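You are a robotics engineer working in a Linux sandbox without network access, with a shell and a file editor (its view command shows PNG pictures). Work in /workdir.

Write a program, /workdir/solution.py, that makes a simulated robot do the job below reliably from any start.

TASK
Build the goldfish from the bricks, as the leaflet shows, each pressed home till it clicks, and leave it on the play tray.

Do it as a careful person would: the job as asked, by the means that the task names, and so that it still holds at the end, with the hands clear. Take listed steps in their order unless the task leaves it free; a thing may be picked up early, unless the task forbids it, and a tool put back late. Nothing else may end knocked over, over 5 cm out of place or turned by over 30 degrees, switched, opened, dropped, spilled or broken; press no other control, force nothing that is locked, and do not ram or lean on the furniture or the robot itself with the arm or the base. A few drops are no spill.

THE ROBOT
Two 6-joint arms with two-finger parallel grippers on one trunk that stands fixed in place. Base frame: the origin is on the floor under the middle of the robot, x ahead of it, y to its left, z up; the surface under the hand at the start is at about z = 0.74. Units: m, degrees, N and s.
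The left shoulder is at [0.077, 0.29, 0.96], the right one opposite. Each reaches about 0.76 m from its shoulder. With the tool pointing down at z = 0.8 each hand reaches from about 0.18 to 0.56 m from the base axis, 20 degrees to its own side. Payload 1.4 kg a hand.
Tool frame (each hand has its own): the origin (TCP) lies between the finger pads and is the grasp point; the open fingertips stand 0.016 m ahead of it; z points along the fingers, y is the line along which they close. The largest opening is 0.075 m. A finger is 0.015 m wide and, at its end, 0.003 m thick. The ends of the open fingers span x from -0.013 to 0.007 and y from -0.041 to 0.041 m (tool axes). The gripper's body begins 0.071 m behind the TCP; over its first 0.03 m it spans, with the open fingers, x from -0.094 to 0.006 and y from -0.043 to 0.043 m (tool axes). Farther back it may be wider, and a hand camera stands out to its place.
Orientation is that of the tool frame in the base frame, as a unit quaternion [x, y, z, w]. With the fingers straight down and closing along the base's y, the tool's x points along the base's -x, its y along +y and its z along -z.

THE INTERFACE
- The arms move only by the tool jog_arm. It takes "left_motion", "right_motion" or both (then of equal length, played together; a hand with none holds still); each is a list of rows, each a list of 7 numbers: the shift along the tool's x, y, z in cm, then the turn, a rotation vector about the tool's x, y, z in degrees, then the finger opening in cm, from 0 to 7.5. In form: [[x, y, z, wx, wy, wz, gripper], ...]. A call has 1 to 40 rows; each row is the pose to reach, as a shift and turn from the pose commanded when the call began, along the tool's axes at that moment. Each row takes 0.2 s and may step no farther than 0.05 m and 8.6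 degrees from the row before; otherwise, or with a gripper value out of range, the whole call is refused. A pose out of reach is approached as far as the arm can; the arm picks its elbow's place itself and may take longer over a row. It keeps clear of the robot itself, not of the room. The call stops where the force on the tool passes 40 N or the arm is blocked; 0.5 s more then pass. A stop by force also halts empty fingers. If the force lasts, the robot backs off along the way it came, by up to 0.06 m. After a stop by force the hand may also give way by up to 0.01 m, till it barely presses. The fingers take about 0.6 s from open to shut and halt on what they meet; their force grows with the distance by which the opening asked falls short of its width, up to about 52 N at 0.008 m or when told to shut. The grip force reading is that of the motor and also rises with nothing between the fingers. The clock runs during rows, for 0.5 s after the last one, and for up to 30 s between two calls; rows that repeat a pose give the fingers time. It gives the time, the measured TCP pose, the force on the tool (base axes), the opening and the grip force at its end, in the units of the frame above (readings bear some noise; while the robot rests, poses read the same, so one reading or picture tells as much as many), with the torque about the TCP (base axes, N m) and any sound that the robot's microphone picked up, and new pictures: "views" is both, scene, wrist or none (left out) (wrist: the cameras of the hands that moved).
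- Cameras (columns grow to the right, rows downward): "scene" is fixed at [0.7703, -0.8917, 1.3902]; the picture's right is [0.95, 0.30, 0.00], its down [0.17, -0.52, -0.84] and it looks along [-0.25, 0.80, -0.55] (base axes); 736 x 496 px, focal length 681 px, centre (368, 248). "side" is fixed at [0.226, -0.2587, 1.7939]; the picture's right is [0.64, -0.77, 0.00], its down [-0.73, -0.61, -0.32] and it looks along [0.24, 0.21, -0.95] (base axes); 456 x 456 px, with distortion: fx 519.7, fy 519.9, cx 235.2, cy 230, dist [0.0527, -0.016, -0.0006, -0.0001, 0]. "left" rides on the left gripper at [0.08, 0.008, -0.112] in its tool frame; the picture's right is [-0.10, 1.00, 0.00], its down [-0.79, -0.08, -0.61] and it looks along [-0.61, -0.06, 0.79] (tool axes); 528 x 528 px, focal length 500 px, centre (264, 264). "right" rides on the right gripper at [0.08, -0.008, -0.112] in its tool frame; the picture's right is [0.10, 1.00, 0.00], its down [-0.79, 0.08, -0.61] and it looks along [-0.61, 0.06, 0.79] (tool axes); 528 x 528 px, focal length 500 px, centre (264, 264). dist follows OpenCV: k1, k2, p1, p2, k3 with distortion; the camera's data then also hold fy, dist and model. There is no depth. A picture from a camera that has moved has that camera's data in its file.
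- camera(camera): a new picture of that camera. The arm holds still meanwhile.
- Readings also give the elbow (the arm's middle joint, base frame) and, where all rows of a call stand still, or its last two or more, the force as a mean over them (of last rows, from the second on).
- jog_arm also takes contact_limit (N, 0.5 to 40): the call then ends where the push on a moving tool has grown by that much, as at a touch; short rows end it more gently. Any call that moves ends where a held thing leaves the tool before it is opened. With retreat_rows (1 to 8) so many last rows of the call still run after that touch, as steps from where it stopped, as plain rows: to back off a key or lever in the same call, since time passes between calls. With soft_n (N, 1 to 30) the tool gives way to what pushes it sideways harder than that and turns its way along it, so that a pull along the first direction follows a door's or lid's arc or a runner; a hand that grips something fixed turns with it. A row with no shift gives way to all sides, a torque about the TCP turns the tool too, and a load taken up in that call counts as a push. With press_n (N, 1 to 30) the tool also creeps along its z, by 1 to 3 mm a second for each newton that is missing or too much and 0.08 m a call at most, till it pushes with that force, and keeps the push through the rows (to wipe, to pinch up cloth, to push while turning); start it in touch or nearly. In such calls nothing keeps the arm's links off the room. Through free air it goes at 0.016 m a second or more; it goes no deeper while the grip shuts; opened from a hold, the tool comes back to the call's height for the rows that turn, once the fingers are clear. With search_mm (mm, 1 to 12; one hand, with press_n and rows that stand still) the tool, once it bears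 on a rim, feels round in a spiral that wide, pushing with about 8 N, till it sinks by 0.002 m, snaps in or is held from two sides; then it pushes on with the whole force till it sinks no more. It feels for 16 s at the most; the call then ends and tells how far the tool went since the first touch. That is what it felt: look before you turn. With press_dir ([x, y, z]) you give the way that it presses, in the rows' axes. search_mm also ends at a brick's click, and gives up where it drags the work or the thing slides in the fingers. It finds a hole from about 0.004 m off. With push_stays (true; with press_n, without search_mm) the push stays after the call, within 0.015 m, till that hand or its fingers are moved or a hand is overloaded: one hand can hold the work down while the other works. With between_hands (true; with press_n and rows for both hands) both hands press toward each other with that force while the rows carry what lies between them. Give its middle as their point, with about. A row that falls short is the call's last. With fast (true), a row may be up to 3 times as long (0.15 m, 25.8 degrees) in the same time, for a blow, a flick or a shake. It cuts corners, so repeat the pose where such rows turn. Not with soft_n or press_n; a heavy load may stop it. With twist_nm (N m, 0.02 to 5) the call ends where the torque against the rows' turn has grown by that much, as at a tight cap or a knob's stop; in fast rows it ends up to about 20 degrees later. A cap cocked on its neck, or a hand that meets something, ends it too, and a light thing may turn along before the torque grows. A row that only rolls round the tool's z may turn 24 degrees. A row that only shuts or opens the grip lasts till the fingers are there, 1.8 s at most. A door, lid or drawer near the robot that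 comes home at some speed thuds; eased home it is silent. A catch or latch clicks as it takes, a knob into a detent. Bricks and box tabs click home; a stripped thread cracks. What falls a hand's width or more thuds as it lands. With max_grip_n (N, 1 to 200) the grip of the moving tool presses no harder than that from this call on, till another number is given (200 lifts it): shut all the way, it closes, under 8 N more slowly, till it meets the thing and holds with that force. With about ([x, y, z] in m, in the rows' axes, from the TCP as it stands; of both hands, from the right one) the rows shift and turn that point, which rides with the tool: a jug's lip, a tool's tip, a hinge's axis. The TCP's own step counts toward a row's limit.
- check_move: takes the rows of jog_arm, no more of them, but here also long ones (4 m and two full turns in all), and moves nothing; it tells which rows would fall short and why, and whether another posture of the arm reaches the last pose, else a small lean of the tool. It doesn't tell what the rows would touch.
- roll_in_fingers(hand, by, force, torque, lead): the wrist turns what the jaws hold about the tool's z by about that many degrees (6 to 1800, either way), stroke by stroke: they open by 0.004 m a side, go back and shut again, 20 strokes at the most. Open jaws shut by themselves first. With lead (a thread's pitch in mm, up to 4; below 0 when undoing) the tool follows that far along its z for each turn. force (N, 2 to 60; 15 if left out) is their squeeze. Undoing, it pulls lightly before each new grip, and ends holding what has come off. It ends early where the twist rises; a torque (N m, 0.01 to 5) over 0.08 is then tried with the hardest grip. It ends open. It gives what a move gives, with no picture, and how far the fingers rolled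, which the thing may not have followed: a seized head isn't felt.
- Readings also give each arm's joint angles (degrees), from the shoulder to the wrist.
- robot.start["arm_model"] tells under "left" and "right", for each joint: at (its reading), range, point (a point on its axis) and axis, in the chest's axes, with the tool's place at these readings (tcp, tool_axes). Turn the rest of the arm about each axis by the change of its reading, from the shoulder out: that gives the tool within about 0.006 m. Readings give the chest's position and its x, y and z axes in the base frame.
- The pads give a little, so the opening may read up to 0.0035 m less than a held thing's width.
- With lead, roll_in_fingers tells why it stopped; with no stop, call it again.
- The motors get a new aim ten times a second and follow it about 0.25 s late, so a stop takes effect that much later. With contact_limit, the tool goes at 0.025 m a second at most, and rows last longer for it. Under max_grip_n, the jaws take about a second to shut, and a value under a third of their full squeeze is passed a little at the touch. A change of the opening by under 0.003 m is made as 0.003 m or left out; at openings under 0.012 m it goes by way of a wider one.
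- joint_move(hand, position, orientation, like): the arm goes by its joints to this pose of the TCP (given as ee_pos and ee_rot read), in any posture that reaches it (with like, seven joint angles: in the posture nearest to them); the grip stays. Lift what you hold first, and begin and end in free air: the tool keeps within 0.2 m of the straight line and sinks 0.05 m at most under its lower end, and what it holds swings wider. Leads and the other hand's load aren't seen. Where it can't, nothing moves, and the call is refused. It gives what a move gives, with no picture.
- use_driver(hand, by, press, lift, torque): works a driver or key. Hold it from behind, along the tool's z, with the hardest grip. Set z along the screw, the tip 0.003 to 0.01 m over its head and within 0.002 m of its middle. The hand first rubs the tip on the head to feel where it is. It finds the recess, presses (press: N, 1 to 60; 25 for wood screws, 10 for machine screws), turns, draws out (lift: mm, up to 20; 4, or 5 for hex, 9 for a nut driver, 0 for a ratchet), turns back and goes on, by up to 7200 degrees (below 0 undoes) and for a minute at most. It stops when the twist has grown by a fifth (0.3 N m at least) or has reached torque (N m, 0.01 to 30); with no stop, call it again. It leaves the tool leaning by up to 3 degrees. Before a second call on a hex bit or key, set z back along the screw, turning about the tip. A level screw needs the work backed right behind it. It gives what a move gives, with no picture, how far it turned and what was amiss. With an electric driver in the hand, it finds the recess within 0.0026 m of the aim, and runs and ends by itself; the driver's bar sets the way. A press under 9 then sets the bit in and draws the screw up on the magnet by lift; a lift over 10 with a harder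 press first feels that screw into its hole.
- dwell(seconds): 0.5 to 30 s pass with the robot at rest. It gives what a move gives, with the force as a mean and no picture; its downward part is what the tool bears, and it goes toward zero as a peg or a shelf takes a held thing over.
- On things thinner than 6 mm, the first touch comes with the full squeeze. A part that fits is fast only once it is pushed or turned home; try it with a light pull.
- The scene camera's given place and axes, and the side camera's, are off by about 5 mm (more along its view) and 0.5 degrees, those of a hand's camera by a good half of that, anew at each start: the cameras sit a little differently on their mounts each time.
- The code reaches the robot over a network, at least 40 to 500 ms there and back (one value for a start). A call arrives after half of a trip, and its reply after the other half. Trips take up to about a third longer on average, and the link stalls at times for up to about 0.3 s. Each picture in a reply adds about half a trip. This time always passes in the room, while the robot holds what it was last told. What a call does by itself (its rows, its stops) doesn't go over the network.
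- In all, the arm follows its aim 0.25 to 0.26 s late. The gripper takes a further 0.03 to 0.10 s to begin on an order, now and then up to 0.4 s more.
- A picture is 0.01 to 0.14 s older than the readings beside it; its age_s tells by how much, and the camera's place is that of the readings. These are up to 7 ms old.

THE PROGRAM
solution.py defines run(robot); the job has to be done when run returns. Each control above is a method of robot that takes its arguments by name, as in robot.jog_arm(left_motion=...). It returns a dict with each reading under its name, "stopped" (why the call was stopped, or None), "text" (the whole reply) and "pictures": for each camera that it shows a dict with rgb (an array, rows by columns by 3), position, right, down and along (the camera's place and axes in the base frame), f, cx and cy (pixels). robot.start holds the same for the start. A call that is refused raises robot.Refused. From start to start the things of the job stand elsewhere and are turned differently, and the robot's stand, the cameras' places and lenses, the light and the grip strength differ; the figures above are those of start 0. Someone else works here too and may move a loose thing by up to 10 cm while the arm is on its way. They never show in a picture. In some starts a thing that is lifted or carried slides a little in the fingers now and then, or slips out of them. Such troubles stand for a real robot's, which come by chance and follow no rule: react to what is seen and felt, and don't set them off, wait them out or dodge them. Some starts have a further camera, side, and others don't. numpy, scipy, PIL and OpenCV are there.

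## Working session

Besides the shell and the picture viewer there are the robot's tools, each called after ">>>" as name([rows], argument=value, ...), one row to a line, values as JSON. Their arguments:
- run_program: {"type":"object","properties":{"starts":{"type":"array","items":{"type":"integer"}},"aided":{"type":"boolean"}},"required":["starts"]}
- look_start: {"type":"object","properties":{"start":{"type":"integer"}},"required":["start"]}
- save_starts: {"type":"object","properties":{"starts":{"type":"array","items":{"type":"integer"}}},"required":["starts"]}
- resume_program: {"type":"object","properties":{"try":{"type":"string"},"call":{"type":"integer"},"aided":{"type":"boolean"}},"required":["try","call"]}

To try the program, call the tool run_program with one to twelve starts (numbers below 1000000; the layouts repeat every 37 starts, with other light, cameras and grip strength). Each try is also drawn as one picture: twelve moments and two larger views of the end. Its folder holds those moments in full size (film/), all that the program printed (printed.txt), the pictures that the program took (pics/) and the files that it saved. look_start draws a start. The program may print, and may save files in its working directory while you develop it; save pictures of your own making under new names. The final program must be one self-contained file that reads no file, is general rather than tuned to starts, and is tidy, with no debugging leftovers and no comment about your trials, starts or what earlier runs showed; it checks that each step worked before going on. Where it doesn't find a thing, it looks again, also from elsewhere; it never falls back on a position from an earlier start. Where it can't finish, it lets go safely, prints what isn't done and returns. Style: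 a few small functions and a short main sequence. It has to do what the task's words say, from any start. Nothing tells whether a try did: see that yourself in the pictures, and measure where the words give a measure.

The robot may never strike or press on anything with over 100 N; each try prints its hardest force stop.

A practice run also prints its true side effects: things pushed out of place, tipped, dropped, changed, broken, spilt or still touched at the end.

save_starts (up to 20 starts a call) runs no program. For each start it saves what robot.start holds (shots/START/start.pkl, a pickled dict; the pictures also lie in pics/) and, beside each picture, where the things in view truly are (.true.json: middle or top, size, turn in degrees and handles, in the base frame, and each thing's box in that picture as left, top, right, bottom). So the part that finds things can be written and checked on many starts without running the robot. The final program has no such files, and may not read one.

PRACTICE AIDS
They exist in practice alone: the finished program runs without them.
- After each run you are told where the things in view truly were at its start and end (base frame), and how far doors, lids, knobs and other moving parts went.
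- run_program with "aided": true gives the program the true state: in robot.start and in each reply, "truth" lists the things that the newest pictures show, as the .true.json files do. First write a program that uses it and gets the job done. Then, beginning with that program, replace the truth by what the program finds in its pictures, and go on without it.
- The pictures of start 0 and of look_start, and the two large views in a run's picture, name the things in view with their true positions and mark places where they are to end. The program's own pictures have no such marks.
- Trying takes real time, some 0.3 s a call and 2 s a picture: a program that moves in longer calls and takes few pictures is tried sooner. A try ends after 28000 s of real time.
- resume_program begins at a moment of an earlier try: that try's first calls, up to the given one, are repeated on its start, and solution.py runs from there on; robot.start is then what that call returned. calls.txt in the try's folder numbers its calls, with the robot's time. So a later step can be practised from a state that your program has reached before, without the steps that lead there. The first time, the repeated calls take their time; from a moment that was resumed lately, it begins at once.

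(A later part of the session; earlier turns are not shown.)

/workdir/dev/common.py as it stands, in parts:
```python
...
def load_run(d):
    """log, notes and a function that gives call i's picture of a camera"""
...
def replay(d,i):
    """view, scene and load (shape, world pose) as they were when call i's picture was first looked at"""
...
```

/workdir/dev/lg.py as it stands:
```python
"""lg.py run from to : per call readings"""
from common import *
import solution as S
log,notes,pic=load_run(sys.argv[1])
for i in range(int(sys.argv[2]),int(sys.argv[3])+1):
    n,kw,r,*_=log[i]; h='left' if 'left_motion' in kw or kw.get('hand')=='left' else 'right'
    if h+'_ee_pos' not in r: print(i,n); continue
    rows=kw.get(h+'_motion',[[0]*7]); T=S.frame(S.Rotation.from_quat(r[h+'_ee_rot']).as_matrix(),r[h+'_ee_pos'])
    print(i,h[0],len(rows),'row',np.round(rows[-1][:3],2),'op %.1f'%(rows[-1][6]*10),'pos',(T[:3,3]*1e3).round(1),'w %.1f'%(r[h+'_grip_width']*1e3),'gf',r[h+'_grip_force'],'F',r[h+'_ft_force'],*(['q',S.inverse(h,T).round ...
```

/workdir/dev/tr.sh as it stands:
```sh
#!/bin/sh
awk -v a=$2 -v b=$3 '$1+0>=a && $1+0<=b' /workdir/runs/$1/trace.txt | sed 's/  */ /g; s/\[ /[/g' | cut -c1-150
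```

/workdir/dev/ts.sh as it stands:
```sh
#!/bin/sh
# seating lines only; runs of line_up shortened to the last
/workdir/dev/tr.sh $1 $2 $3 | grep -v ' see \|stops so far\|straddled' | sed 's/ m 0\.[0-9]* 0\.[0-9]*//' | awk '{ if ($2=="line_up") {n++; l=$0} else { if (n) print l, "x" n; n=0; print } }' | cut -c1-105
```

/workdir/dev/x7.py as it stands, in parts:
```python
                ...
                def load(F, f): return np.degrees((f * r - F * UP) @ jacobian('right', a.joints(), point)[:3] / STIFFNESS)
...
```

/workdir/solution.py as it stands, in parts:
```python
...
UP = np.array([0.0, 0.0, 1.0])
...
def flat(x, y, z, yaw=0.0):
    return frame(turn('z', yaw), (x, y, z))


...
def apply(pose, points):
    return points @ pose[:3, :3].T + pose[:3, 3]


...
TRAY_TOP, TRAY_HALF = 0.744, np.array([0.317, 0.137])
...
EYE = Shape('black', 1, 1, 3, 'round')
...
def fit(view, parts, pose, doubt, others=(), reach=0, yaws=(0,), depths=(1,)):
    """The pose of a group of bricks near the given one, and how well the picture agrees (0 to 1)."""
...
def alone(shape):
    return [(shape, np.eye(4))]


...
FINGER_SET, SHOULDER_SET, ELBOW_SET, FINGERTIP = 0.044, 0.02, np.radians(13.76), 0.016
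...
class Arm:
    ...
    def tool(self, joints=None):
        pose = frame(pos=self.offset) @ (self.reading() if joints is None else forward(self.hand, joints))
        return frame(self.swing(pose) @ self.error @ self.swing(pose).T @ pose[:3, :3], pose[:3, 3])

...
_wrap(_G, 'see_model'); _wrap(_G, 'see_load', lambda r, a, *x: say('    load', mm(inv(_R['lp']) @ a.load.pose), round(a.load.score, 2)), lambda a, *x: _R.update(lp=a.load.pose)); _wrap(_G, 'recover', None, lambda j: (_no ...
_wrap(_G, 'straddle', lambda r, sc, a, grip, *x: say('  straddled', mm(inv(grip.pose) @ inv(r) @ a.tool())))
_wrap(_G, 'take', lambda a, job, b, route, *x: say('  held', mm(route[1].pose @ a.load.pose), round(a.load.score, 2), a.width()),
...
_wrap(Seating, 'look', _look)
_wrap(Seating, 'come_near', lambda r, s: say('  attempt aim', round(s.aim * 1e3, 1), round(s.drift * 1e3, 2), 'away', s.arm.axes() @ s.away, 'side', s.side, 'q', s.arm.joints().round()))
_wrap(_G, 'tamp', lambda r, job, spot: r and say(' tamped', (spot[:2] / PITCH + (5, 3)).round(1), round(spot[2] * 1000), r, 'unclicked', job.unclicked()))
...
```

```bash
cd /workdir/dev && cat > e58.py <<'E'
from common import *
import re
for d in sorted(glob.glob('/workdir/runs/01[6-9]*')):
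    log,notes=pickle.load(open(d+'/log.pkl','rb')); st=None; got=False
    for l in open(d+'/trace.txt'):
        w=l.split()
        if len(w)<2: continue
        if w[1]=='STEP': st=w[2]; got=False
        if w[1]=='press_h':
            i=int(w[0]); v=np.array(re.findall(r'\[(.*)\]',l)[0].split(),float)
            h=[x[7:] for j in range(i-4,i+1) for x in log[j][2]['text'].split('\n') if x.startswith('heard')]
            if not h and v[3]<2.8:
                nxt=[(j-i,[x[7:] for x in log[j][2]['text'].split('\n') if x.startswith('heard')][0],round(log[j][2][('left' if 'left_motion' in log[j][1] else 'right')+'_ft_force'][2])) for j in range(i+1,min(i+16,len(log))) if 'heard' in log[j][2]['text']][:2]
                print(d[-12:],i,'st',st,v,w[-1],nxt)
E
python e58.py
```

```text
016_start370 131 st 6 [ 0.32  0.75 -0.42 -0.58  0.    0.94] 17.8 [(2, 'click', 26)]
016_start370 132 st 6 [ 0.33  0.77 -0.49 -0.64 -0.03  0.79] 23.7 [(1, 'click', 26)]
016_start370 255 st 10 [0.26 0.29 0.06 0.01 0.29 0.22] 18.1 []
016_start370 256 st 10 [ 0.27  0.3  -0.06 -0.14  0.22  0.44] 22.6 []
016_start370 257 st 10 [ 0.27  0.28 -0.18 -0.32  0.26  0.87] 26.4 []
016_start370 276 st 11 [ 0.18  0.92 -0.72 -0.92  0.1   1.11] 18.2 [(2, 'click', 26)]
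016_start370 277 st 11 [ 0.2   0.93 -0.83 -0.99  0.15  0.73] 22.8 [(1, 'click', 26)]
016_start371 228 st 9 [-0.19 -0.14  3.45  2.79 -0.1   4.59] 25.1 []
016_start371 453 st 14 [ 0.03 -0.16 -0.84 -0.84  0.7   0.65] 8.7 []
016_start373 31 st 1 [ 0.24 -0.06  0.1   0.01 -0.01  0.58] 17.7 [(2, 'click', 27)]
016_start373 32 st 1 [ 0.24 -0.1  -0.03 -0.07  0.07  0.24] 21.5 [(1, 'click', 27)]
016_start373 73 st 2 [-0.02 -0.13  0.27  0.22  0.18  0.35] 20.7 [(1, 'click', 27)]
016_start373 228 st 10 [-0.02  0.08  0.18  0.07 -0.47  0.58] 19.5 []
016_start373 229 st 10 [ 0.03  0.09  0.15  0.02 -0.51  0.65] 20.2 []
016_start373 230 st 10 [ 0.01  0.02  0.05 -0.05 -0.42  0.65] 26.7 []
016_start373 252 st 11 [ 0.37  0.23 -0.   -0.12  0.3   0.69] 16.5 [(1, 'click', 23)]
016_start373 300 st 13 [-0.46  0.93  2.05  1.97  0.17  0.95] 11.8 [(1, 'click', 20), (3, 'pop', 25)]
016_start373 318 st 13 [-0.46  0.86  1.72  1.7   0.2   0.15] 26.5 []
016_start373 319 st 13 [-0.43  0.87  1.71  1.71  0.21  0.03] 29.1 []
016_start373 320 st 13 [-0.46  0.88  1.73  1.73  0.2   0.03] 28.5 []
016_start373 321 st 13 [-0.48  0.86  1.71  1.71  0.23  0.02] 27.39 []
016_start373 323 st 13 [-0.44  0.88  1.7   1.66  0.15  0.31] 26.4 []
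016_start373 324 st 13 [-0.46  0.87  1.68  1.66  0.14  0.22] 26.9 []
016_start373 325 st 13 [-0.47  0.87  1.68  1.67  0.17  0.18] 28.2 []
016_start373 326 st 13 [-0.43  0.88  1.65  1.63  0.11  0.23] 27.6 []
016_start373 338 st 14 [ 0.63 -0.09  2.24  2.24  0.01  1.  ] 13.6 [(7, 'click', 2)]
016_start373 339 st 14 [ 0.58 -0.15  2.28  2.28 -0.06  0.86] 16.8 [(6, 'click', 2)]
016_start373 340 st 14 [ 0.67 -0.11  2.28  2.28 -0.15  0.85] 18.7 [(5, 'click', 2)]
016_start373 341 st 14 [ 0.67 -0.15  2.29  2.29 -0.18  0.69] 23.3 [(4, 'click', 2)]
016_start378 74 st 4 [ 0.11 -0.23 -0.05 -0.12  0.13  0.23] 23.7 [(1, 'click', 27)]
016_start383 270 st 11 [ 0.13  0.28  0.06 -0.17  0.01  1.3 ] 19.4 [(1, 'click', 23)]
016_start383 298 st 12 [ 0.49  0.22 -0.   -0.07 -0.29  0.3 ] 19.1 [(2, 'click', 25)]
016_start383 299 st 12 [ 0.47  0.21 -0.29 -0.36 -0.32  0.41] 22.5 [(1, 'click', 25)]
016_start383 346 st 14 [ 0.24 -0.1   1.49  1.49 -0.78  0.66] 10.5 []
016_start383 347 st 14 [ 0.2  -0.05  1.41  1.41 -0.74  0.54] 15.1 []
016_start383 348 st 14 [ 0.21  0.05  1.19  1.19 -0.82  0.47] 19.5 []
016_start383 349 st 14 [ 0.18  0.09  1.06  1.07 -0.8   0.43] 22.9 []
016_start383 356 st 14 [-0.    0.13  0.81  0.81  0.07  0.22] 21.7 []
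016_start383 357 st 14 [-0.01  0.16  0.7   0.7  -0.03  0.18] 22.9 []
016_start383 358 st 14 [-0.01  0.18  0.64  0.64 -0.04  0.18] 22.8 []
016_start383 418 st 16 [-0.04 -0.02  0.15  0.07  0.03  0.28] 22.7 [(1, 'click', 26)]
016_start390 135 st 6 [ 0.55  0.46 -0.18 -0.51  0.07  1.72] 17.3 [(1, 'click', 24)]
016_start390 182 st 7 [11.87 10.76  0.29  0.17 -0.1   0.65] 18.0 [(2, 'click', 26)]
016_start390 183 st 7 [12.06 11.03  0.27 -0.07 -0.25  2.59] 22.4 [(1, 'click', 26)]
016_start390 264 st 10 [-0.06  0.07  0.05  0.04 -0.13  0.06] 17.3 []
016_start390 265 st 10 [-0.02  0.06 -0.   -0.02 -0.2   0.12] 22.5 []
016_start390 266 st 10 [-0.02  0.12 -0.03 -0.03 -0.12  0.02] 26.5 [(15, 'click', 19)]
016_start390 321 st 12 [0.14 0.12 0.36 0.19 0.36 0.98] 17.8 [(2, 'click', 26)]
016_start390 322 st 12 [ 0.05  0.2   0.02 -0.07  0.2   0.49] 23.2 [(1, 'click', 26)]
/017_start29 231 st 10 [ 0.08  0.14 -0.08 -0.15  0.06  0.35] 18.2 [(1, 'click', 23), (13, 'click', 20)]
/017_start29 291 st 13 [ 0.25 -0.35 -0.23 -0.25 -0.04  0.18] 16.3 [(10, 'click', 13)]
/017_start29 292 st 13 [ 0.27 -0.36 -0.27 -0.27 -0.06  0.16] 19.1 [(9, 'click', 13)]
017_start408 154 st 6 [ 0.05 -0.24  0.17 -0.02 -0.03  0.96] 19.3 [(1, 'click', 23)]
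017_start408 258 st 10 [ 0.37 -0.56 -0.01 -0.07  0.34  0.34] 19.2 [(8, 'click', 4)]
017_start408 259 st 10 [ 0.35 -0.51 -0.18 -0.2   0.41  0.15] 21.7 [(7, 'click', 4)]
017_start408 339 st 13 [-0.01 -0.07  0.46  0.46  0.24  0.71] 13.8 [(1, 'click', 18), (3, 'pop', 0)]
017_start408 465 st 15 [-0.53  0.13 -0.44 -0.44 -0.35  0.77] 11.2 []
017_start408 466 st 15 [ 0.08  0.01 -0.47 -0.47 -1.3   1.27] 13.7 []
017_start408 538 st 17 [ 0.1   0.47  0.76  0.7  -0.06  0.33] 21.1 []
017_start408 539 st 17 [ 0.12  0.63  0.5   0.43 -0.18  0.41] 25.4 []
017_start409 145 st 6 [ 0.58 -0.45 -0.14 -0.33 -0.44  1.19] 15.1 [(1, 'click', 21)]
017_start409 172 st 7 [ 0.09 -0.07  0.06 -0.23 -0.85  1.47] 17.8 [(1, 'click', 21)]
017_start409 227 st 10 [ 0.45 -0.16 -0.04 -0.18 -0.71  0.89] 16.9 [(1, 'click', 21)]
017_start409 253 st 11 [ 0.44 -0.4  -0.04 -0.19 -0.77  0.92] 17.2 [(1, 'click', 22)]
017_start409 318 st 13 [ 0.01 -0.14  0.22  0.18 -0.12  0.63] 13.5 [(9, 'click', 3)]
017_start409 319 st 13 [ 0.02 -0.12  0.17  0.16 -0.08  0.37] 18.2 [(8, 'click', 3)]
017_start409 339 st 14 [ 0.31 -0.45  2.6   2.6  -0.12  0.57] 13.4 []
017_start409 340 st 14 [ 0.29 -0.43  2.59  2.58 -0.18  0.48] 17.6 []
017_start409 341 st 14 [ 0.31 -0.46  2.59  2.59 -0.1   0.5 ] 20.2 []
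017_start409 342 st 14 [ 0.33 -0.48  2.58  2.58 -0.1   0.43] 24.0 []
017_start409 345 st 14 [ 0.1  -0.29  2.62  2.61 -0.18  0.33] 22.2 []
017_start409 346 st 14 [ 0.16 -0.32  2.6   2.6  -0.12  0.23] 25.9 []
017_start409 347 st 14 [ 0.19 -0.31  2.64  2.64 -0.14  0.27] 24.8 []
017_start409 348 st 14 [ 0.2  -0.34  2.6   2.6  -0.12  0.2 ] 25.8 []
017_start412 158 st 8 [0.03 0.1  1.44 0.19 0.19 4.37] 21.2 []
017_start412 159 st 8 [ 0.12 -1.93  2.31  0.34 -0.06  6.55] 25.7 []
017_start413 261 st 6 [-0.05  0.02  0.36  0.29 -0.15  0.41] 18.2 [(7, 'click', 4)]
017_start413 262 st 6 [-0.08  0.03  0.32  0.27 -0.17  0.29] 21.6 [(6, 'click', 4)]
017_start413 346 st 10 [ 0.    0.14  0.47  0.34 -0.24  0.65] 17.5 [(9, 'click, pop', 9), (10, 'click', 16)]
017_start413 347 st 10 [ 0.02  0.14  0.5   0.42 -0.27  0.44] 21.8 [(8, 'click, pop', 9), (9, 'click', 16)]
017_start413 377 st 11 [ 0.21  0.39  0.17 -0.01  0.55  0.97] 17.7 [(1, 'click', 24)]
017_start413 402 st 12 [ 0.17 -0.11  0.1   0.   -0.06  0.69] 18.2 [(2, 'click, pop', 2), (10, 'click', 16)]
017_start413 403 st 12 [ 0.18 -0.11 -0.07 -0.09 -0.06  0.11] 23.1 [(1, 'click, pop', 2), (9, 'click', 16)]
017_start413 426 st 13 [-0.07  0.31  0.   -0.    0.09  0.58] 14.1 [(8, 'click', 5)]
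017_start413 427 st 13 [-0.06  0.31  0.01  0.01  0.08  0.55] 18.5 [(7, 'click', 5)]
017_start413 502 st 15 [-1.37  0.28  0.45  0.44  0.53  0.74] 13.0 []
017_start413 503 st 15 [-1.65  0.36  0.34  0.33  0.81  0.81] 15.9 []
017_start413 504 st 15 [-5.02  2.15 -1.22 -1.26  0.53  2.38] 20.5 []
017_start413 505 st 15 [-5.46  2.17 -0.96 -1.02  0.3   1.19] 21.6 []
017_start413 513 st 15 [-0.89 -0.26 -3.3  -3.31 -0.05  1.2 ] 21.2 [(14, 'click', 29)]
017_start413 514 st 15 [-0.78 -0.44 -3.35 -3.37  0.24  0.97] 23.1 [(13, 'click', 29)]
017_start413 580 st 17 [-0.28 -0.53  0.83  0.79  0.27  0.25] 19.5 [(11, 'click', 23)]
017_start413 581 st 17 [-0.28 -0.54  0.79  0.75  0.19  0.3 ] 22.4 [(10, 'click', 23)]
017_start415 173 st 10 [ 0.3  -0.2   0.01 -0.04 -0.22  0.27] 19.1 [(9, 'click', 13)]
017_start415 174 st 10 [ 0.24 -0.23 -0.02 -0.03 -0.12  0.04] 22.1 [(8, 'click', 13)]
017_start425 240 st 11 [-0.4  -0.71  0.09 -0.03 -0.04  0.72] 18.6 [(1, 'click', 22)]
017_start425 256 st 12 [0.39 0.27 0.22 0.19 0.19 0.17] 17.7 [(2, 'click', 1)]
017_start425 257 st 12 [0.38 0.25 0.16 0.14 0.19 0.15] 22.7 [(1, 'click', 1)]
017_start431 24 st 1 [ 0.23 -0.11  0.15  0.09  0.42  0.33] 18.4 [(1, 'click', 24)]
017_start431 129 st 6 [-0.2  -0.22  0.19  0.13 -0.18  0.27] 19.4 [(1, 'click', 23), (12, 'click', 18)]
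017_start431 210 st 10 [ 0.03  0.26  0.6   0.57 -0.24  0.16] 18.3 [(1, 'click', 22), (14, 'click', 20)]
017_start431 253 st 12 [-0.03  0.08 -0.19 -0.29 -0.17  0.66] 16.6 [(7, 'click', 4)]
017_start431 254 st 12 [ 0.    0.09 -0.21 -0.32 -0.19  0.66] 22.0 [(6, 'click', 4)]
017_start431 412 st 16 [ 0.06 -0.22  0.16  0.13 -0.28  0.1 ] 22.1 [(9, 'click', 7)]
017_start431 413 st 16 [ 0.09 -0.2   0.12  0.09 -0.22  0.1 ] 25.5 [(8, 'click', 7)]
017_start431 444 st 17 [ 0.07 -0.52  0.18  0.05 -0.19  0.64] 17.7 [(1, 'click', 23)]
018_start446 415 st 17 [ 0.   -0.07 -0.07 -0.15  0.24  0.41] 19.3 [(8, 'click', 7)]
018_start446 416 st 17 [-0.01 -0.09 -0.14 -0.19  0.25  0.23] 22.4 [(7, 'click', 7)]
018_start448 236 st 10 [-0.16 -0.14  0.08 -0.01  0.26  0.53] 17.9 [(8, 'click', 4)]
018_start448 237 st 10 [-0.12 -0.12  0.07 -0.02  0.28  0.46] 21.1 [(7, 'click', 4)]
018_start448 466 st 14 [-0.76  0.06  0.    0.   -0.29  0.94] 12.1 [(1, 'click', 17), (7, 'pop', 0)]
018_start448 537 st 17 [-0.39  0.13  0.26 -0.    0.68  1.68] 18.9 [(8, 'click', 6)]
018_start448 538 st 17 [-0.35  0.24  0.24 -0.01  0.53  1.49] 23.6 [(7, 'click', 6)]
018_start450 269 st 11 [ 0.19  0.23  0.06 -0.08  0.63  0.93] 18.0 [(1, 'click', 22)]
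018_start450 302 st 12 [ 0.36 -0.28  0.11 -0.04  0.12  0.81] 15.9 [(1, 'click', 23)]
018_start450 365 st 14 [ 0.07  0.34  2.77  2.77 -0.91  1.48] 24.7 []
018_start450 366 st 14 [ 0.07  0.34  2.77  2.77 -0.99  1.58] 23.5 []
018_start450 367 st 14 [ 0.06  0.33  2.77  2.77 -0.96  1.55] 23.3 []
018_start450 370 st 14 [ 0.1   0.32  2.73  2.73 -1.    1.76] 22.3 []
018_start450 371 st 14 [ 0.09  0.27  2.69  2.69 -0.95  1.74] 23.9 []
018_start450 372 st 14 [ 0.08  0.28  2.69  2.7  -1.03  1.82] 25.0 []
018_start450 373 st 14 [ 0.07  0.27  2.68  2.68 -1.06  1.83] 23.9 []
018_start450 378 st 14 [-0.14  0.15  2.75  2.75 -1.04  1.46] 23.2 []
018_start450 379 st 14 [-0.12  0.15  2.73  2.73 -1.06  1.49] 23.8 []
018_start450 380 st 14 [-0.11  0.16  2.73  2.73 -1.06  1.49] 23.6 []
018_start450 395 st 14 [ 0.73 -0.09  2.72  2.73  0.42  0.92] 22.9 []
018_start450 396 st 14 [ 0.68 -0.06  2.64  2.65  0.26  0.92] 24.4 []
018_start450 397 st 14 [ 0.67 -0.09  2.65  2.67  0.25  0.91] 23.0 []
018_start450 398 st 14 [ 0.69 -0.11  2.67  2.68  0.29  0.89] 23.4 []
018_start450 603 st 17 [-0.14  0.03 -0.09 -0.17  0.58  0.44] 18.1 [(7, 'click', 4)]
018_start450 604 st 17 [-0.11  0.03 -0.18 -0.22  0.57  0.21] 21.9 [(6, 'click', 4)]
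018_start457 137 st 6 [ 0.19  0.26 -0.21 -0.31  0.02  0.56] 17.2 [(1, 'click', 21)]
018_start457 241 st 10 [-0.37  0.26  0.14  0.01 -0.09  0.63] 18.5 [(2, 'click, pop', 1), (9, 'click', 4)]
018_start457 242 st 10 [-0.34  0.27 -0.06 -0.16 -0.22  0.57] 20.9 [(1, 'click, pop', 1), (8, 'click', 4)]
018_start462 140 st 5 [ 0.13  0.06 -0.06 -0.16  0.    0.24] 27.0 [(1, 'click', 31)]
018_start462 275 st 11 [-0.04 -0.04  0.23  0.1  -0.05  0.71] 16.5 [(1, 'click', 21)]
018_start462 428 st 15 [-0.58  0.27  0.    0.   -0.67  0.78] 12.7 [(3, 'click', 0)]
018_start462 429 st 15 [-0.46  0.43 -0.03 -0.03 -1.03  0.95] 16.6 [(2, 'click', 0)]
018_start462 471 st 17 [-0.18  0.42  0.07  0.01 -0.    0.28] 16.5 [(1, 'click', 22)]
018_start464 220 st 10 [-0.09 -0.14  0.21  0.11 -0.1   0.51] 20.1 [(9, 'click', 13)]
018_start464 221 st 10 [ 0.02 -0.2   0.13  0.1  -0.1   0.17] 23.1 [(8, 'click', 13)]
018_start465 231 st 10 [ 0.17 -0.07  0.04 -0.04  0.11  0.46] 18.7 [(10, 'click', 15)]
018_start465 232 st 10 [ 0.28 -0.12 -0.07 -0.11  0.09  0.23] 22.1 [(9, 'click', 15)]
018_start465 274 st 12 [ 0.08  0.05  0.09 -0.03  0.16  0.64] 18.8 [(1, 'click', 22)]
018_start465 396 st 15 [ 3.93  5.09 -0.06 -0.06  0.48 17.4 ] -0.1 [(1, 'click', 21)]
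018_start465 432 st 16 [-0.06  0.03  0.05 -0.08  0.33  0.41] 21.8 [(10, 'click', 22)]
018_start465 433 st 16 [-0.    0.05 -0.11 -0.2   0.45  0.33] 26.5 [(9, 'click', 22)]
018_start468 269 st 12 [-0.04 -0.22 -0.03 -0.16 -0.11  0.86] 18.3 [(1, 'click', 23)]
018_start468 377 st 16 [-0.13  0.05  0.45  0.32 -0.28  0.53] 22.2 [(10, 'click, click', 22), (15, 'click', 5)]
018_start468 378 st 16 [-0.15  0.01  0.22  0.12 -0.28  0.35] 26.2 [(9, 'click, click', 22), (14, 'click', 5)]
018_start475 456 st 16 [ 0.06 -0.27  0.1  -0.45 -0.15  1.79] 21.2 [(1, 'click', 26)]
018_start475 496 st 17 [0.04 0.01 0.35 0.27 0.37 0.52] 17.2 [(11, 'click', 22)]
018_start475 497 st 17 [ 0.02 -0.    0.3   0.23  0.41  0.44] 21.5 [(10, 'click', 22)]
018_start479 125 st 6 [ 0.29  0.28 -0.01 -0.14 -0.26  0.66] 16.0 [(1, 'click', 22)]
018_start479 250 st 12 [ 0.3  -0.58 -0.25 -0.36 -0.07  0.71] 16.2 [(7, 'click', 2)]
018_start479 251 st 12 [ 0.26 -0.56 -0.35 -0.45 -0.09  0.59] 21.3 [(6, 'click', 2)]
018_start480 36 st 1 [ 0.33 -0.38  0.6   0.46  0.01  0.74] 19.4 [(9, 'click', 7)]
018_start480 37 st 1 [ 0.34 -0.38  0.63  0.53  0.03  0.56] 23.4 [(8, 'click', 7)]
019_start486 226 st 10 [ 0.18 -0.08 -0.29 -0.34 -0.27  0.3 ] 18.5 [(3, 'click', -1), (9, 'click', 6)]
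019_start486 227 st 10 [ 0.17 -0.05 -0.32 -0.38 -0.26  0.39] 22.0 [(2, 'click', -1), (8, 'click', 6)]
019_start486 261 st 11 [-0.09 -0.13 -0.02 -0.15 -0.04  0.7 ] 19.1 [(1, 'click', 23)]
019_start486 288 st 12 [-0.5  -0.56  1.33  1.15  0.13  0.74] 17.4 [(9, 'click', 6)]
019_start486 289 st 12 [-0.47 -0.62  1.32  1.17  0.06  0.67] 22.2 [(8, 'click', 6)]
019_start486 331 st 13 [-0.26 -0.36  0.33  0.33  0.61  0.51] 16.1 [(8, 'click', 3)]
019_start486 332 st 13 [-0.32 -0.38  0.29  0.29  0.6   0.54] 18.9 [(7, 'click', 3)]
019_start486 400 st 15 [-0.64 -0.29 -0.18 -0.18  0.67  0.32] 10.9 [(3, 'click', 0)]
019_start486 401 st 15 [-0.71 -0.32 -0.23 -0.23  0.96  0.38] 14.1 [(2, 'click', 0)]
019_start486 419 st 16 [-0.29  0.33  0.17 -0.22 -0.5   1.33] 22.1 [(1, 'click', 27)]
019_start487 145 st 6 [ 0.03  0.25  0.02 -0.16  0.24  1.03] 18.8 [(7, 'click', 2)]
019_start487 146 st 6 [ 0.02  0.24 -0.02 -0.17  0.19  0.91] 22.1 [(6, 'click', 2)]
019_start487 225 st 9 [-0.1  -0.21  0.24  0.06  0.03  1.02] 18.2 [(1, 'click', 22)]
019_start487 369 st 14 [-0.31  0.32  0.54  0.54 -0.1   1.1 ] 9.8 [(1, 'click', 14), (3, 'pop', 0)]
019_start487 430 st 17 [ 0.31  0.17 -0.   -0.18 -0.    0.9 ] 18.5 [(1, 'click', 22)]
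019_start494 222 st 10 [-0.18 -0.11  0.1   0.04  0.37  0.31] 19.4 [(9, 'click', 9)]
019_start494 223 st 10 [-0.19 -0.1   0.06  0.    0.34  0.33] 24.4 [(8, 'click', 9)]
019_start494 283 st 12 [ 0.41 -0.17 -0.14 -0.18 -0.04  0.17] 18.6 []
019_start494 284 st 12 [ 0.44 -0.18 -0.44 -0.5   0.04  0.57] 22.8 []
019_start494 340 st 14 [ 0.58 -0.63 -0.22 -0.21  0.79  0.9 ] 12.8 [(1, 'click', 17)]
019_start497 48 st 2 [-0.21 -0.14  0.1  -0.13  0.07  0.79] 21.4 [(11, 'click', 22)]
019_start497 49 st 2 [-0.19 -0.11  0.08 -0.14  0.05  0.74] 26.1 [(10, 'click', 22)]
019_start497 147 st 6 [0.1  0.1  0.21 0.12 0.07 0.59] 16.7 [(1, 'click, pop', 21), (2, 'click', 1)]
019_start497 189 st 8 [-0.01  0.1   0.12 -0.    0.17  0.38] 24.1 [(1, 'click', 28)]
019_start497 210 st 9 [-0.11  0.29  0.37  0.18  0.03  1.01] 18.0 [(1, 'click', 23)]
019_start497 225 st 10 [0.07 0.18 0.66 0.65 0.09 0.08] 19.3 [(9, 'click', 6)]
019_start497 226 st 10 [0.07 0.19 0.58 0.56 0.04 0.13] 22.5 [(8, 'click', 6)]
019_start497 269 st 12 [ 0.3  -0.22 -0.33 -0.4   0.17  0.26] 20.0 [(7, 'click', 5)]
019_start497 270 st 12 [ 0.35 -0.25 -0.43 -0.49  0.18  0.21] 22.4 [(6, 'click', 5)]
019_start497 291 st 13 [ 0.21 -0.07  0.15  0.06  0.23  0.84] 15.9 [(9, 'click', 14)]
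019_start497 292 st 13 [ 0.19 -0.09 -0.08 -0.08  0.02  0.18] 17.9 [(8, 'click', 14)]
019_start497 326 st 14 [ 0.18 -0.14  0.51  0.51  0.25  1.59] 13.5 [(10, 'click', 14)]
019_start497 327 st 14 [ 0.24 -0.14  0.37  0.37  0.31  1.52] 16.7 [(9, 'click', 14)]
019_start497 423 st 17 [ 0.03 -0.14  0.07 -0.08 -0.2   0.86] 20.6 [(11, 'click', 23)]
019_start497 424 st 17 [ 0.07 -0.08  0.03 -0.07 -0.19  0.6 ] 25.2 [(10, 'click', 23)]
019_start501 216 st 10 [ 0.05 -0.16  0.25  0.2  -0.25  0.3 ] 18.8 [(9, 'click', 7)]
019_start501 217 st 10 [ 0.1  -0.15  0.17  0.16 -0.14  0.07] 22.3 [(8, 'click', 7)]
019_start505 321 st 13 [-0.09 -0.06  0.01 -0.02 -0.32  0.61] 13.7 [(2, 'click', 4)]
019_start505 322 st 13 [-0.06 -0.05  0.01 -0.01 -0.38  0.42] 18.7 [(1, 'click', 4)]
019_start505 365 st 15 [-0.34  0.13 -0.08 -0.08 -0.27  0.92] 11.6 [(2, 'click', 1)]
019_start505 366 st 15 [-0.41  0.22 -0.19 -0.2  -0.19  0.44] 13.3 [(1, 'click', 1)]
019_start505 397 st 16 [-0.21 -0.31 -0.28 -0.39 -0.22  0.34] 20.7 [(9, 'pop', 7)]
019_start505 398 st 16 [-0.2  -0.33 -0.37 -0.48 -0.18  0.32] 26.9 [(8, 'pop', 7)]
019_start505 462 st 17 [-0.04  0.29  1.12  1.   -0.13  0.59] 17.5 [(9, 'click', 13)]
019_start505 463 st 17 [-0.06  0.26  1.    0.94 -0.11  0.3 ] 23.3 [(8, 'click', 13)]
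019_start512 108 st 4 [-0.06 -0.06  0.56  0.37  0.35  0.6 ] 21.3 [(1, 'click', 26)]
019_start512 216 st 8 [ 0.03 -0.07  0.01 -0.24  0.05  0.81] 21.1 [(1, 'click', 27)]
019_start512 405 st 12 [-0.17 -0.84  0.75  0.49  0.26  0.98] 17.8 []
019_start512 406 st 12 [-0.14 -0.78  0.49  0.27  0.32  0.88] 23.8 []
019_start512 658 st 15 [-0.42  0.11 -0.05 -0.06  0.1   0.25] 9.3 [(3, 'click', 2), (9, 'pop', 0)]
019_start512 659 st 15 [-0.36  0.22 -0.09 -0.09  0.05  0.22] 15.5 [(2, 'click', 2), (8, 'pop', 0)]
019_start517 28 st 1 [ 0.12 -0.29  0.44  0.32  0.33  0.7 ] 19.6 [(1, 'click', 23)]
019_start517 327 st 10 [-0.04 -0.2   0.45  0.37  0.23  0.42] 18.9 [(13, 'click', 29)]
019_start517 328 st 10 [-0.02 -0.17  0.15  0.08  0.28  0.38] 23.2 [(12, 'click', 29)]
019_start517 402 st 12 [-0.29  0.63  0.81  0.47 -0.68  1.22] 19.1 []
019_start517 403 st 12 [-0.27  0.61  0.85  0.53 -0.64  1.15] 22.4 []
019_start517 487 st 15 [-0.63 -0.29  0.16  0.16  0.8   0.48] 12.3 [(2, 'pop', 1), (9, 'click', 6)]
019_start517 488 st 15 [-0.61 -0.45  0.17  0.16  0.65  0.55] 15.5 [(1, 'pop', 1), (8, 'click', 6)]
019_start517 616 st 17 [ 0.29  0.24 -0.41 -0.45 -0.12  0.12] 19.8 [(1, 'click', 25)]
019_start523 138 st 6 [ 0.33 -0.24 -0.08 -0.17 -0.08  0.53] 17.5 [(1, 'click', 22)]
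019_start527 60 st 2 [-0.13 -0.1  -0.02 -0.11  0.03  0.3 ] 23.0 [(2, 'click', 2)]
019_start527 61 st 2 [-0.13 -0.09  0.   -0.08  0.    0.27] 26.2 [(1, 'click', 2), (15, 'click', 19)]
019_start527 256 st 10 [ 0.28  0.02  0.04 -0.04 -0.33  0.51] 19.3 [(11, 'click', 22)]
019_start527 257 st 10 [ 0.41 -0.09  0.01 -0.11 -0.07  0.72] 21.1 [(10, 'click', 22)]
019_start527 326 st 13 [-0.17  0.25 -0.04 -0.05 -0.33  0.34] 14.6 [(8, 'click', 4), (10, 'pop', -2)]
019_start527 327 st 13 [-0.15  0.26 -0.07 -0.09 -0.28  0.28] 16.4 [(7, 'click', 4), (9, 'pop', -2)]
019_start527 619 st 17 [-0.02  0.15  0.17  0.15 -0.9   0.16] 16.7 [(7, 'pop', 5)]
019_start527 620 st 17 [-0.02  0.16  0.02 -0.04 -0.83  0.29] 21.5 [(6, 'pop', 5)]
019_start531 192 st 8 [-0.15 -0.04  0.21 -0.08  0.19  0.93] 22.4 [(1, 'click', 27)]
019_start531 255 st 11 [ 0.33  0.24 -0.21 -0.27 -0.15  0.42] 18.1 [(1, 'click', 22)]
019_start531 361 st 16 [-0.04 -0.09  0.37  0.22  0.23  0.54] 23.0 [(11, 'click', 28)]
019_start531 362 st 16 [-0.04 -0.07  0.28  0.09  0.3   0.59] 26.3 [(10, 'click', 28)]
019_start531 389 st 17 [-0.21  0.29  0.2   0.09  0.24  0.67] 19.9 [(1, 'click', 24)]
```

```bash
cd /workdir/dev && cat > e59.py <<'E'
from common import *
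from solution import *
import re
for d in sorted(glob.glob('/workdir/runs/01[7-9]*')):
    L=[l for l in open(d+'/trace.txt') if len(l.split())>1]; R=None; st=None
    for k,l in enumerate(L):
        w=l.split()
        if w[1]=='STEP': st=w[2]
        if w[1]=='finish' and st in('14','15'):
            t=[x for x in L[:k] if x.split()[1]=='take'][-1]; h=[x for x in L[:k] if x.split()[1]=='held'][-1]; s=[x for x in L[:k] if x.split()[1]=='straddled'][-1]
            e=next(j for j in range(k,len(L)) if L[j].split()[1] in('checked','TROUBLE','DONE','tamped'))
            ds=[re.findall(r'\] d (\S+)',x)[0] for x in L[k:e] if '] d ' in x]; n=sum('attempt aim' in x for x in L[k:e])
            R=R or load_run(d.split('/')[-1]); v,sc,a=replay(R,int(s.split()[0]))
            b=min((b for b in sc.loose if b.shape is EYE),key=lambda b:norm((b.pose-a.tool())[:2,3]))
            g=flat(*apply(a.tool(),FINGERTIP*UP)[:2],TRAY_TOP)
            p,me=fit(v,alone(EYE),g,[0.01, 0.01, 0.005, 0.03, 0.03, 0.15],reach=30)
            tt=t.split()
            print(d[-8:],st,tt[6][0],tt[8].rjust(4),tt[10].rjust(3),re.findall(r'tip \[(.*?)\]',t)[0].split()[2].rjust(5),'z',round((p[2,3]-TRAY_TOP)*1000,1),'m',round(me,2),'d',ds[0],ds[-1],'att',n,'calls',int(L[e].split()[0])-int(w[0]),L[e].split()[1][:4])
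E
python e59.py
```

```text
_start29 14 l  -30   2 19.61 z -3.4 m 0.6 d -0.38 -0.67 att 1 calls 11 DONE
_start29 15 l  -90   2 19.61 z -4.1 m 0.67 d -0.22 -1.21 att 1 calls 9 DONE
start408 14 l    0  -5  7.52 z 1.5 m 0.64 d -0.03 0.14 att 1 calls 11 DONE
start408 15 l -180   2 19.61 z -0.2 m 0.61 d -1.2 -1.2 att 1 calls 21 tamp
start409 14 r -180  23 13.34 z -2.1 m 0.61 d 0.12 -2.25 att 7 calls 72 TROU
start409 14 r    0  -5  7.52 z 0.2 m 0.55 d -0.8 -0.8 att 1 calls 12 DONE
start413 14 r    0 -12  8.25 z 1.9 m 0.49 d -1.39 -2.29 att 1 calls 9 DONE
start413 15 r -270   9 20.34 z -8.1 m 0.62 d 0.02 0.02 att 2 calls 34 tamp
start415 14 l    0  -5  7.52 z -4.6 m 0.56 d 0.04 -0.27 att 1 calls 13 DONE
start425 14 l    0  -5  7.52 z -2.1 m 0.61 d -0.79 -1.36 att 1 calls 18 tamp
start431 14 r    0  -5  7.52 z 0.6 m 0.62 d -0.37 0.09 att 1 calls 15 DONE
start431 15 r -180   2 19.61 z -1.2 m 0.61 d 0.21 -1.07 att 1 calls 10 DONE
start446 14 r    0  -5  7.52 z -1.2 m 0.54 d -1.87 -2.0 att 1 calls 11 DONE
start446 15 r -180   2 19.61 z -2.3 m 0.65 d 0.0 -0.17 att 1 calls 8 DONE
start448 14 l  -30   2 19.61 z -1.3 m 0.62 d 0.0 -4.41 att 3 calls 23 DONE
start448 15 l -180   2 19.61 z -2.9 m 0.59 d 0.0 -0.26 att 1 calls 10 DONE
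start450 14 r -180  23 13.34 z -3.4 m 0.65 d -1.0 -1.29 att 10 calls 165 TROU
start450 14 r    0  -5  7.52 z 0.4 m 0.61 d -0.98 -0.08 att 1 calls 13 DONE
start450 15 r -180  16 21.05 z 0.9 m 0.67 d 0.0 0.28 att 1 calls 19 tamp
start462 14 l  -90   2 19.61 z -5.7 m 0.59 d 0.0 -0.77 att 1 calls 20 tamp
start462 15 l  -90   2 19.61 z -2.7 m 0.58 d 0.0 -0.48 att 1 calls 13 DONE
start464 14 l    0 -12  8.25 z -6.3 m 0.57 d -0.64 -1.1 att 1 calls 10 DONE
start464 15 l    0   2 19.61 z -7.2 m 0.59 d 0.0 -1.43 att 6 calls 67 tamp
start465 14 r    0  -5  7.52 z 1.4 m 0.51 d -1.49 -1.11 att 2 calls 15 DONE
start465 15 r    0  16 21.05 z 0.9 m 0.61 d 0.0 0.0 att 3 calls 45 TROU
start468 14 r    0  -5  7.52 z 1.2 m 0.61 d -1.03 0.24 att 1 calls 17 DONE
start468 15 r -270   9 20.34 z -1.0 m 0.67 d 0.0 -0.31 att 1 calls 10 DONE
start475 14 l    0 -12  8.25 z 1.8 m 0.56 d -1.35 -0.56 att 1 calls 11 DONE
start475 15 l    0  -5 19.92 z -1.2 m 0.55 d 0.0 0.11 att 1 calls 18 tamp
start479 14 l  -30   2 19.61 z -7.8 m 0.65 d 0.0 0.02 att 1 calls 17 tamp
start479 15 l -180   2 19.61 z -5.1 m 0.68 d 0.0 -0.06 att 1 calls 19 tamp
start486 14 l    0   2  7.21 z -1.9 m 0.53 d -0.64 -2.27 att 1 calls 11 chec
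start486 15 l -180   2 19.61 z -3.3 m 0.64 d 0.0 0.0 att 1 calls 13 chec
start487 14 r -180  16 12.65 z -3.3 m 0.62 d -0.61 -0.98 att 1 calls 11 chec
start487 15 r -180  16 21.05 z -0.8 m 0.61 d 0.0 -0.93 att 1 calls 12 chec
start494 14 l -180  16 12.65 z -1.8 m 0.64 d -1.64 -0.09 att 2 calls 19 chec
start494 15 l  -90   9 20.34 z -3.6 m 0.65 d 0.0 -0.45 att 1 calls 9 chec
start497 14 l -180  16 12.65 z -4.8 m 0.58 d -1.21 -3.07 att 2 calls 18 chec
start497 15 l -180   2 19.61 z -1.4 m 0.58 d 0.0 -0.24 att 1 calls 9 chec
start505 14 r    0   2  7.21 z 0.9 m 0.57 d -0.76 0.31 att 1 calls 11 chec
start505 15 r -180  16 21.05 z -1.1 m 0.57 d 0.0 0.56 att 1 calls 10 chec
start512 14 r -180  16 12.65 z -3.0 m 0.68 d -1.24 -2.32 att 10 calls 102 TROU
start512 14 r -180  23 13.34 z -3.6 m 0.67 d -2.45 0.01 att 2 calls 16 chec
start512 15 r -180  16 21.05 z -5.2 m 0.69 d 0.0 0.0 att 1 calls 12 chec
start517 14 l -150  16 21.05 z -4.8 m 0.6 d 0.0 0.12 att 1 calls 10 chec
start517 15 l -180  16 21.05 z -2.9 m 0.63 d 0.0 -0.17 att 1 calls 11 chec
start523 14 l -180  16 12.65 z -2.6 m 0.69 d -2.03 -2.81 att 1 calls 12 chec
start523 15 l  -90   2 19.61 z -4.0 m 0.67 d 0.0 0.02 att 1 calls 12 chec
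start527 14 l -180  16 12.65 z -5.8 m 0.55 d -1.45 -4.03 att 12 calls 77 TROU
start527 14 l    0  -5 11.52 z -7.3 m 0.53 d -1.26 -5.3 att 5 calls 35 chec
start527 15 l  -90   2 19.61 z -9.9 m 0.61 d 0.0 -3.56 att 1 calls 18 chec
start531 14 l    0  -5 11.52 z -1.4 m 0.54 d -0.77 -1.04 att 1 calls 14 chec
start531 15 l -180   2 19.61 z -3.3 m 0.6 d 0.0 0.15 att 1 calls 9 chec
```

```bash
cd /workdir && dev/ts.sh 019_start512 290 450 | grep -v "line_up\|come_ne\| load " | cut -c1-100 | head -120
```

```text
290 checked 0.67 0.2 0
290 DONE 11 unclicked 0 merit 0.61 clock 826.9 real 1504
290 STEP 12 red 2x2 sloped brick
290 take red 2x2 sloped brick right yaw -180 tilt 9 tip [0. 0. 7.94] at [499.2 -137.1 744. -111.2 0.
295 held [1.39 0.16 -0.59 0.67 -1.51 -0.04] 0.67 0.0307
295 put_down [405.6 -13.7 744. -135. 0. ]
299 take red 2x2 sloped brick left yaw 0 tilt 23 tip [0. 0. 9.34] at [405.1 -14. 744. -134.8 0. ]
305 held [-0.35 0.28 1. 0.62 -0.47 0.89] 0.64 0.0307
306 level left [-0.62 -0.52 -0.04] [-2.63 3.52 0.54] [501.5 7.5 744. -105.3 0. ]
306 finish [1.03 1.51 36.72 36.48 1.72 2.52] d -0.22 F -0.2
307 attempt aim 0.0 0.0 away [-0.13 0.99 0. ] side -1 q [-23. 69. 31. 81. -24. 84.]
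310 draw_in [0.56 1.27 4.03 3.58 -0.03 1.61] d -0.22 F 3.4
311 back_of [-1.3 1.93 7.24 6.87 1.27 1.37] d -0.95 F -0.2
312 attempt aim 0.0 0.5 away [-0.11 0.99 -0. ] side -1 q [-23. 72. 24. 85. -24. 86.]
316 draw_in [0.91 1.86 4.38 3.92 0.71 1.78] d -0.95 F 2.0
317 back_of [0.66 2.12 4.7 4.21 0.63 1.8 ] d -1.1 F -0.6
318 attempt [4.01 1.66 7.98 7.93 -0.14 0.35] d -1.1 F 0.3
319 press_h [3.2 3.07 4.65 4.51 -0.32 1.09] d -1.1 F 19.9
321 attempt aim 0.0 0.65 away [-0.12 0.99 0. ] side -1 q [-23. 68. 33. 81. -24. 85.]
327 heard: pop
327 draw_in [-1.48 2.03 5.51 5.15 0.17 1.3 ] d -1.1 F 3.8
328 back_of [-2.13 2.03 9.9 9.54 0.07 1.29] d -1.1 F -0.1
329 attempt aim 0.0 0.7 away [-0.12 0.99 -0. ] side -1 q [-23. 71. 25. 85. -24. 86.]
330 sound [-4.45 6.07 5.04 4.96 0.22 0.46] d -1.1 F 6.9
331 sound [-4.45 4.77 4.05 3.95 0.23 0.61] d 0.53 F 1.8
332 back_of [-4.58 4.79 4.09 4.02 0.25 0.51] d 0.44 F -0.1
333 attempt aim 0.3 0.7 away [-0.12 0.99 -0.01] side -1 q [-24. 68. 31. 82. -24. 86.]
338 draw_in [-2.13 1.32 4.25 4.04 -0.11 1.09] d 0.44 F 7.2
339 back_of [-4.98 1.4 6.42 6.35 -0.09 0.2 ] d 0.44 F -1.1
340 attempt aim -0.3 0.71 away [-0.12 0.99 -0.01] side -1 q [-23. 69. 28. 83. -24. 86.]
342 draw_in [-2.97 0.86 4.68 4.52 0.02 0.53] d 0.44 F 2.2
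343 back_of [-4.82 0.92 7.87 7.62 -0.01 1.1 ] d 0.5 F 0.0
344 attempt aim 0.0 0.71 away [-0.11 0.99 -0.01] side -1 q [-23. 71. 24. 85. -24. 85.]
346 draw_in [-4.68 0.74 4.67 4.45 0.16 0.67] d 0.5 F 3.6
347 draw_in [-1.5 0.2 4.11 3.92 0.19 0.67] d 1.29 F 3.0
348 draw_in [0.44 0.53 4.01 3.85 0.1 0.59] d 1.14 F 2.8
349 draw_in [0.92 0.62 3.67 3.52 0.09 0.57] d 1.14 F 0.7
350 back_of [-1.2 1.15 11.92 11.76 0.12 0.61] d 0.32 F -0.4
351 attempt aim 0.6 0.71 away [-0.12 0.99 -0.01] side -1 q [-23. 69. 31. 81. -24. 85.]
360 draw_in [-1.42 1.56 4.54 4.22 -0.02 1.15] d 0.32 F 5.9
361 back_of [-1.78 1.58 9.02 8.72 -0. 1.09] d 0.32 F 0.5
362 attempt aim -0.6 0.71 away [-0.12 0.99 -0.01] side -1 q [-23. 69. 29. 83. -24. 86.]
365 draw_in [-2.36 2.05 4.81 4.45 0.29 1.31] d 0.32 F 7.9
366 back_of [-4.61 1.83 4.72 4.27 0.35 1.71] d 0.7 F 0.7
367 attempt [-0.05 1.54 4.28 4.24 0.18 0.18] d 0.7 F 0.0
368 press_h [0.03 1.56 4.24 4.14 0.1 0.61] d 0.7 F 21.3
369 TROUBLE in add_brick the red 2x2 sloped brick didn't go onto its studs
369 RECOVER
371 find_model [502.1 6.1 744.5 -106. 0.2] 0.54
371 level left [-0.62 -0.28 -0.04] [-2.63 3.52 0.63] [501.6 6.4 744. -106. 0. ]
371 put_down [452.1 138.4 744. -90. 0. ]
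375 plate [501.6 6.4 744. -106. 0. ]
375 STEP 12 red 2x2 sloped brick
375 take red 2x2 sloped brick left yaw -180 tilt -5 tip [0. 0. 7.52] at [449.8 139.1 744. -92.6 0. ]
380 held [0.42 -0.34 -0.29 -1.3 0.48 0.39] 0.59 0.0307
381 level left [0.5 -0.66 -0.04] [-2.63 3.52 1.91] [496.7 8.7 744. -106.7 0. ]
381 finish [4.64 -1.14 39.82 39.68 0.61 1.13] d 0.18 F -1.2
382 attempt aim 0.0 0.0 away [-0.05 1. -0. ] side -1 q [-20. 60. 49. 71. -6. -93.]
386 draw_in [-2.89 0.62 3.51 3.48 -0.15 0.1 ] d 0.18 F 3.1
387 draw_in [-2.83 0.37 3.99 3.91 -0.17 0.5 ] d -0.39 F 4.1
388 draw_in [-1.08 0.32 4.24 4.17 -0.15 0.35] d -0.49 F 2.7
389 draw_in [-1.09 0.31 4.24 4.18 -0.15 0.32] d -0.49 F 3.8
390 draw_in [0.75 0.4 4.22 4.17 0.14 0.2 ] d -0.3 F 3.5
391 draw_in [-1.05 0.14 4.08 4. -0.05 0.31] d -0.3 F 4.3
392 back_of [-6.8 0.2 4.75 4.53 0.14 1.37] d -0.3 F -2.2
393 attempt [-4.13 0.19 3.94 3.8 -0.1 0.78] d -0.3 F 2.3
394 press_h [-4.18 0.2 3.85 3.7 -0.05 0.69] d -0.3 F 19.2
396 attempt aim 0.0 0.09 away [-0.05 1. 0.01] side -1 q [-20. 60. 50. 69. -6. -93.]
402 draw_in [-2.48 -0.18 3.73 3.37 -0.01 1.4 ] d -0.3 F 3.6
403 draw_in [-2.63 -0.51 4.3 3.95 -0.02 1.31] d -1.0 F 4.5
404 draw_in [-0.16 -0.8 3.56 3.17 -0.1 1.52] d -1.05 F 0.7
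405 press_h [-0.17 -0.84 0.75 0.49 0.26 0.98] d -1.05 F 17.8
406 press_h [-0.14 -0.78 0.49 0.27 0.32 0.88] d -1.05 F 23.8
409 checked 0.63 0.31 2
417 tamped [0.5 3. ] 82 True unclicked 2
417 checked 0.58 0.34 2
423 heard: click
426 tamped [2. 3.] 73 True unclicked 1
437 tamped [5. 3.] 82 True unclicked 1
447 tamped [3.5 3. ] 82 True unclicked 1
447 DONE 12 unclicked 1 merit 0.54 clock 1217.5 real 2331
447 STEP 13 white 1x2 brick
447 take white 1x2 brick right yaw -270 tilt 16 tip [-0. -2. 12.65] at [539.3 -251.5 744. -109.9 0. 
```

```bash
cd /workdir && cat build.sh dev/ed.py; tail -5 runs/019_start505/calls.txt | cut -c1-200; head -5 runs/019_start505/calls.txt | cut -c1-200;  tail -3 runs/019_start527/calls.txt | cut -c1-200; cd dev; python lg.py 019_start505 502 505 -q; python lg.py 019_start527 651 655 -q; python - <<'E'
import json
print(json.load(open('/workdir/shots/4/pics/000_scene.true.json'))['things'][:4])
E
grep -n "heard\|tamped\|DONE" ../runs/019_start527/trace.txt | tail -22
```

```text
#!/bin/sh
# usage: build.sh [extra dev files]   -> solution.py ; dev/solution.py is the plain build for offline tests
cd /workdir; cat src/a_geom.py src/b_vision.py src/b2_find.py src/c_arm.py $(ls src/[d-z]*.py 2>/dev/null) > dev/solution.py; cat dev/solution.py "$@" > solution.py
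def sub(path, old, new):
    path='/workdir/'+path; s=open(path).read(); assert s.count(old)==1,(path,old,s.count(old)); open(path,'w').write(s.replace(old,new))
def cut(path, a, b, new):
    path='/workdir/'+path; s=open(path).read(); i=s.index(a); j=s.index(b,i) if b else len(s); open(path,'w').write(s[:i]+new+s[j:])
500 1437.4 s jog_arm
501 1439.5 s jog_arm
502 1441.5 s jog_arm
503 1443.5 s jog_arm
504 1449.2 s jog_arm
1 2.1 s joint_move
2 5.4 s jog_arm
3 6.9 s joint_move
4 10.3 s jog_arm
5 17.8 s jog_arm
652 1607.1 s jog_arm
653 1608.8 s jog_arm
654 1615.3 s jog_arm
502 r 4 row [-3.56 -0.62 -9.37] op 4.6 pos [475.  -77.  829.1] w 5.0 gf 0.0 F [0.4, 1.2, 5.0] q [ 28.8  55.4  56.8  61.5   2.6 -15.7] 
503 r 5 row [-1.08 -0.01 -5.04] op 4.6 pos [473.1 -77.9 858.8] w 5.4 gf 0.1 F [1.3, 0.7, -1.3] q [ 28.8  54.9  50.9  68.6   2.7 -15.7] P
504 r 22 row [ 45.75  -8.92 -14.92] op 75.0 pos [ 206.7 -475.2  957.6] w 75.0 gf 0.0 F [1.9, -1.0, 0.1] q [-49.7   2.9 107.3  72.6  -0.2  -1.3] 
651 l 5 row [2.38 1.12 2.58] op 4.6 pos [449.2 -14.5 819.8] w 4.9 gf 0.0 F [-2.1, -0.4, 26.8] q [-37.8  55.1  59.4  52.8   4.3 -30.5] P
652 l 4 row [ -6.38  -3.29 -10.41] op 4.6 pos [453.6 -19.4 832.5] w 4.7 gf 0.1 F [-5.1, 4.1, 1.8] q [-37.9  54.1  58.6  52.8   4.2 -30.7] 
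653 l 5 row [-1.84 -0.76 -5.23] op 4.6 pos [453.  -17.8 862.9] w 5.2 gf 0.1 F [0.4, 0.4, -1.3] q [-37.8  53.6  52.5  60.1   4.3 -30.6] P
654 l 28 row [ 26.64  44.25 -19.72] op 75.0 pos [208.8 468.7 963.3] w 74.9 gf 0.1 F [2.2, 1.5, 0.1] q [ 51.3  -2.  110.2  70.3  -3.8   0.3] 
[{'name': 'play tray', 'top': [0.516, -0.01, 0.744], 'size': [0.634, 0.274], 'yaw': -89.0}, {'name': 'blue base plate', 'centre': [0.449, -0.012, 0.749], 'size': [0.16, 0.096, 0.011], 'yaw': 92.0, 'tilt': 0, 'foot_top_z': [0.744, 0.755], 'box': [277, 250, 375, 353]}, {'name': 'light blue two-by-three brick', 'centre': [0.602, 0.012, 0.756], 'size': [0.048, 0.032, 0.023], 'yaw': -90.0, 'tilt': 0, 'foot_top_z': [0.744, 0.767], 'box': [388, 234, 419, 269]}, {'name': 'green round brick', 'centre': [0.42, -0.15, 0.756], 'size': [0.032, 0.032, 0.023], 'yaw': -88.0, 'tilt': 0, 'foot_top_z': [0.744, 0.767], 'box': [333, 364, 355, 390]}]
542:490     heard: click, pop
546:500     heard: click
547:502  tamped [7.5 2.5] 82 True unclicked 2
549:502 DONE 14 unclicked 2 merit 0.51 clock 1268.8 real 2546
579:528     heard: pop, pop
583:531     heard: click
585:533     heard: click
588:541     heard: pop, pop
589:543  tamped [7.5 3.5] 82 True unclicked 5
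592:553  tamped [7.5 2.5] 82 True unclicked 5
594:562  tamped [6.5 3. ] 82 True unclicked 5
596:569  tamped [0.5 3. ] 82 True unclicked 5
597:569 DONE 15 unclicked 5 merit 0.52 clock 1413.7 real 2869
628:593     heard: click
630:594     heard: click
633:597 DONE 16 unclicked 4 merit 0.5 clock 1481.2 real 2972
665:626     heard: pop
666:628  tamped [6.5 3. ] 101 True unclicked 6
669:637  tamped [5.5 3. ] 101 True unclicked 6
671:644  tamped [0.5 3. ] 82 True unclicked 6
673:653  tamped [2. 3.] 73 True unclicked 6
674:653 DONE 17 unclicked 6 merit 0.54 clock 1608.8 real 3175Traceback (most recent call last):
  File "/workdir/dev/lg.py", line 6, in <module>
    n,kw,r,*_=log[i]; h='left' if 'left_motion' in kw or kw.get('hand')=='left' else 'right'
              ~~~^^^
IndexError: list index out of range
Traceback (most recent call last):
  File "/workdir/dev/lg.py", line 6, in <module>
    n,kw,r,*_=log[i]; h='left' if 'left_motion' in kw or kw.get('hand')=='left' else 'right'
              ~~~^^^
IndexError: list index out of range
```

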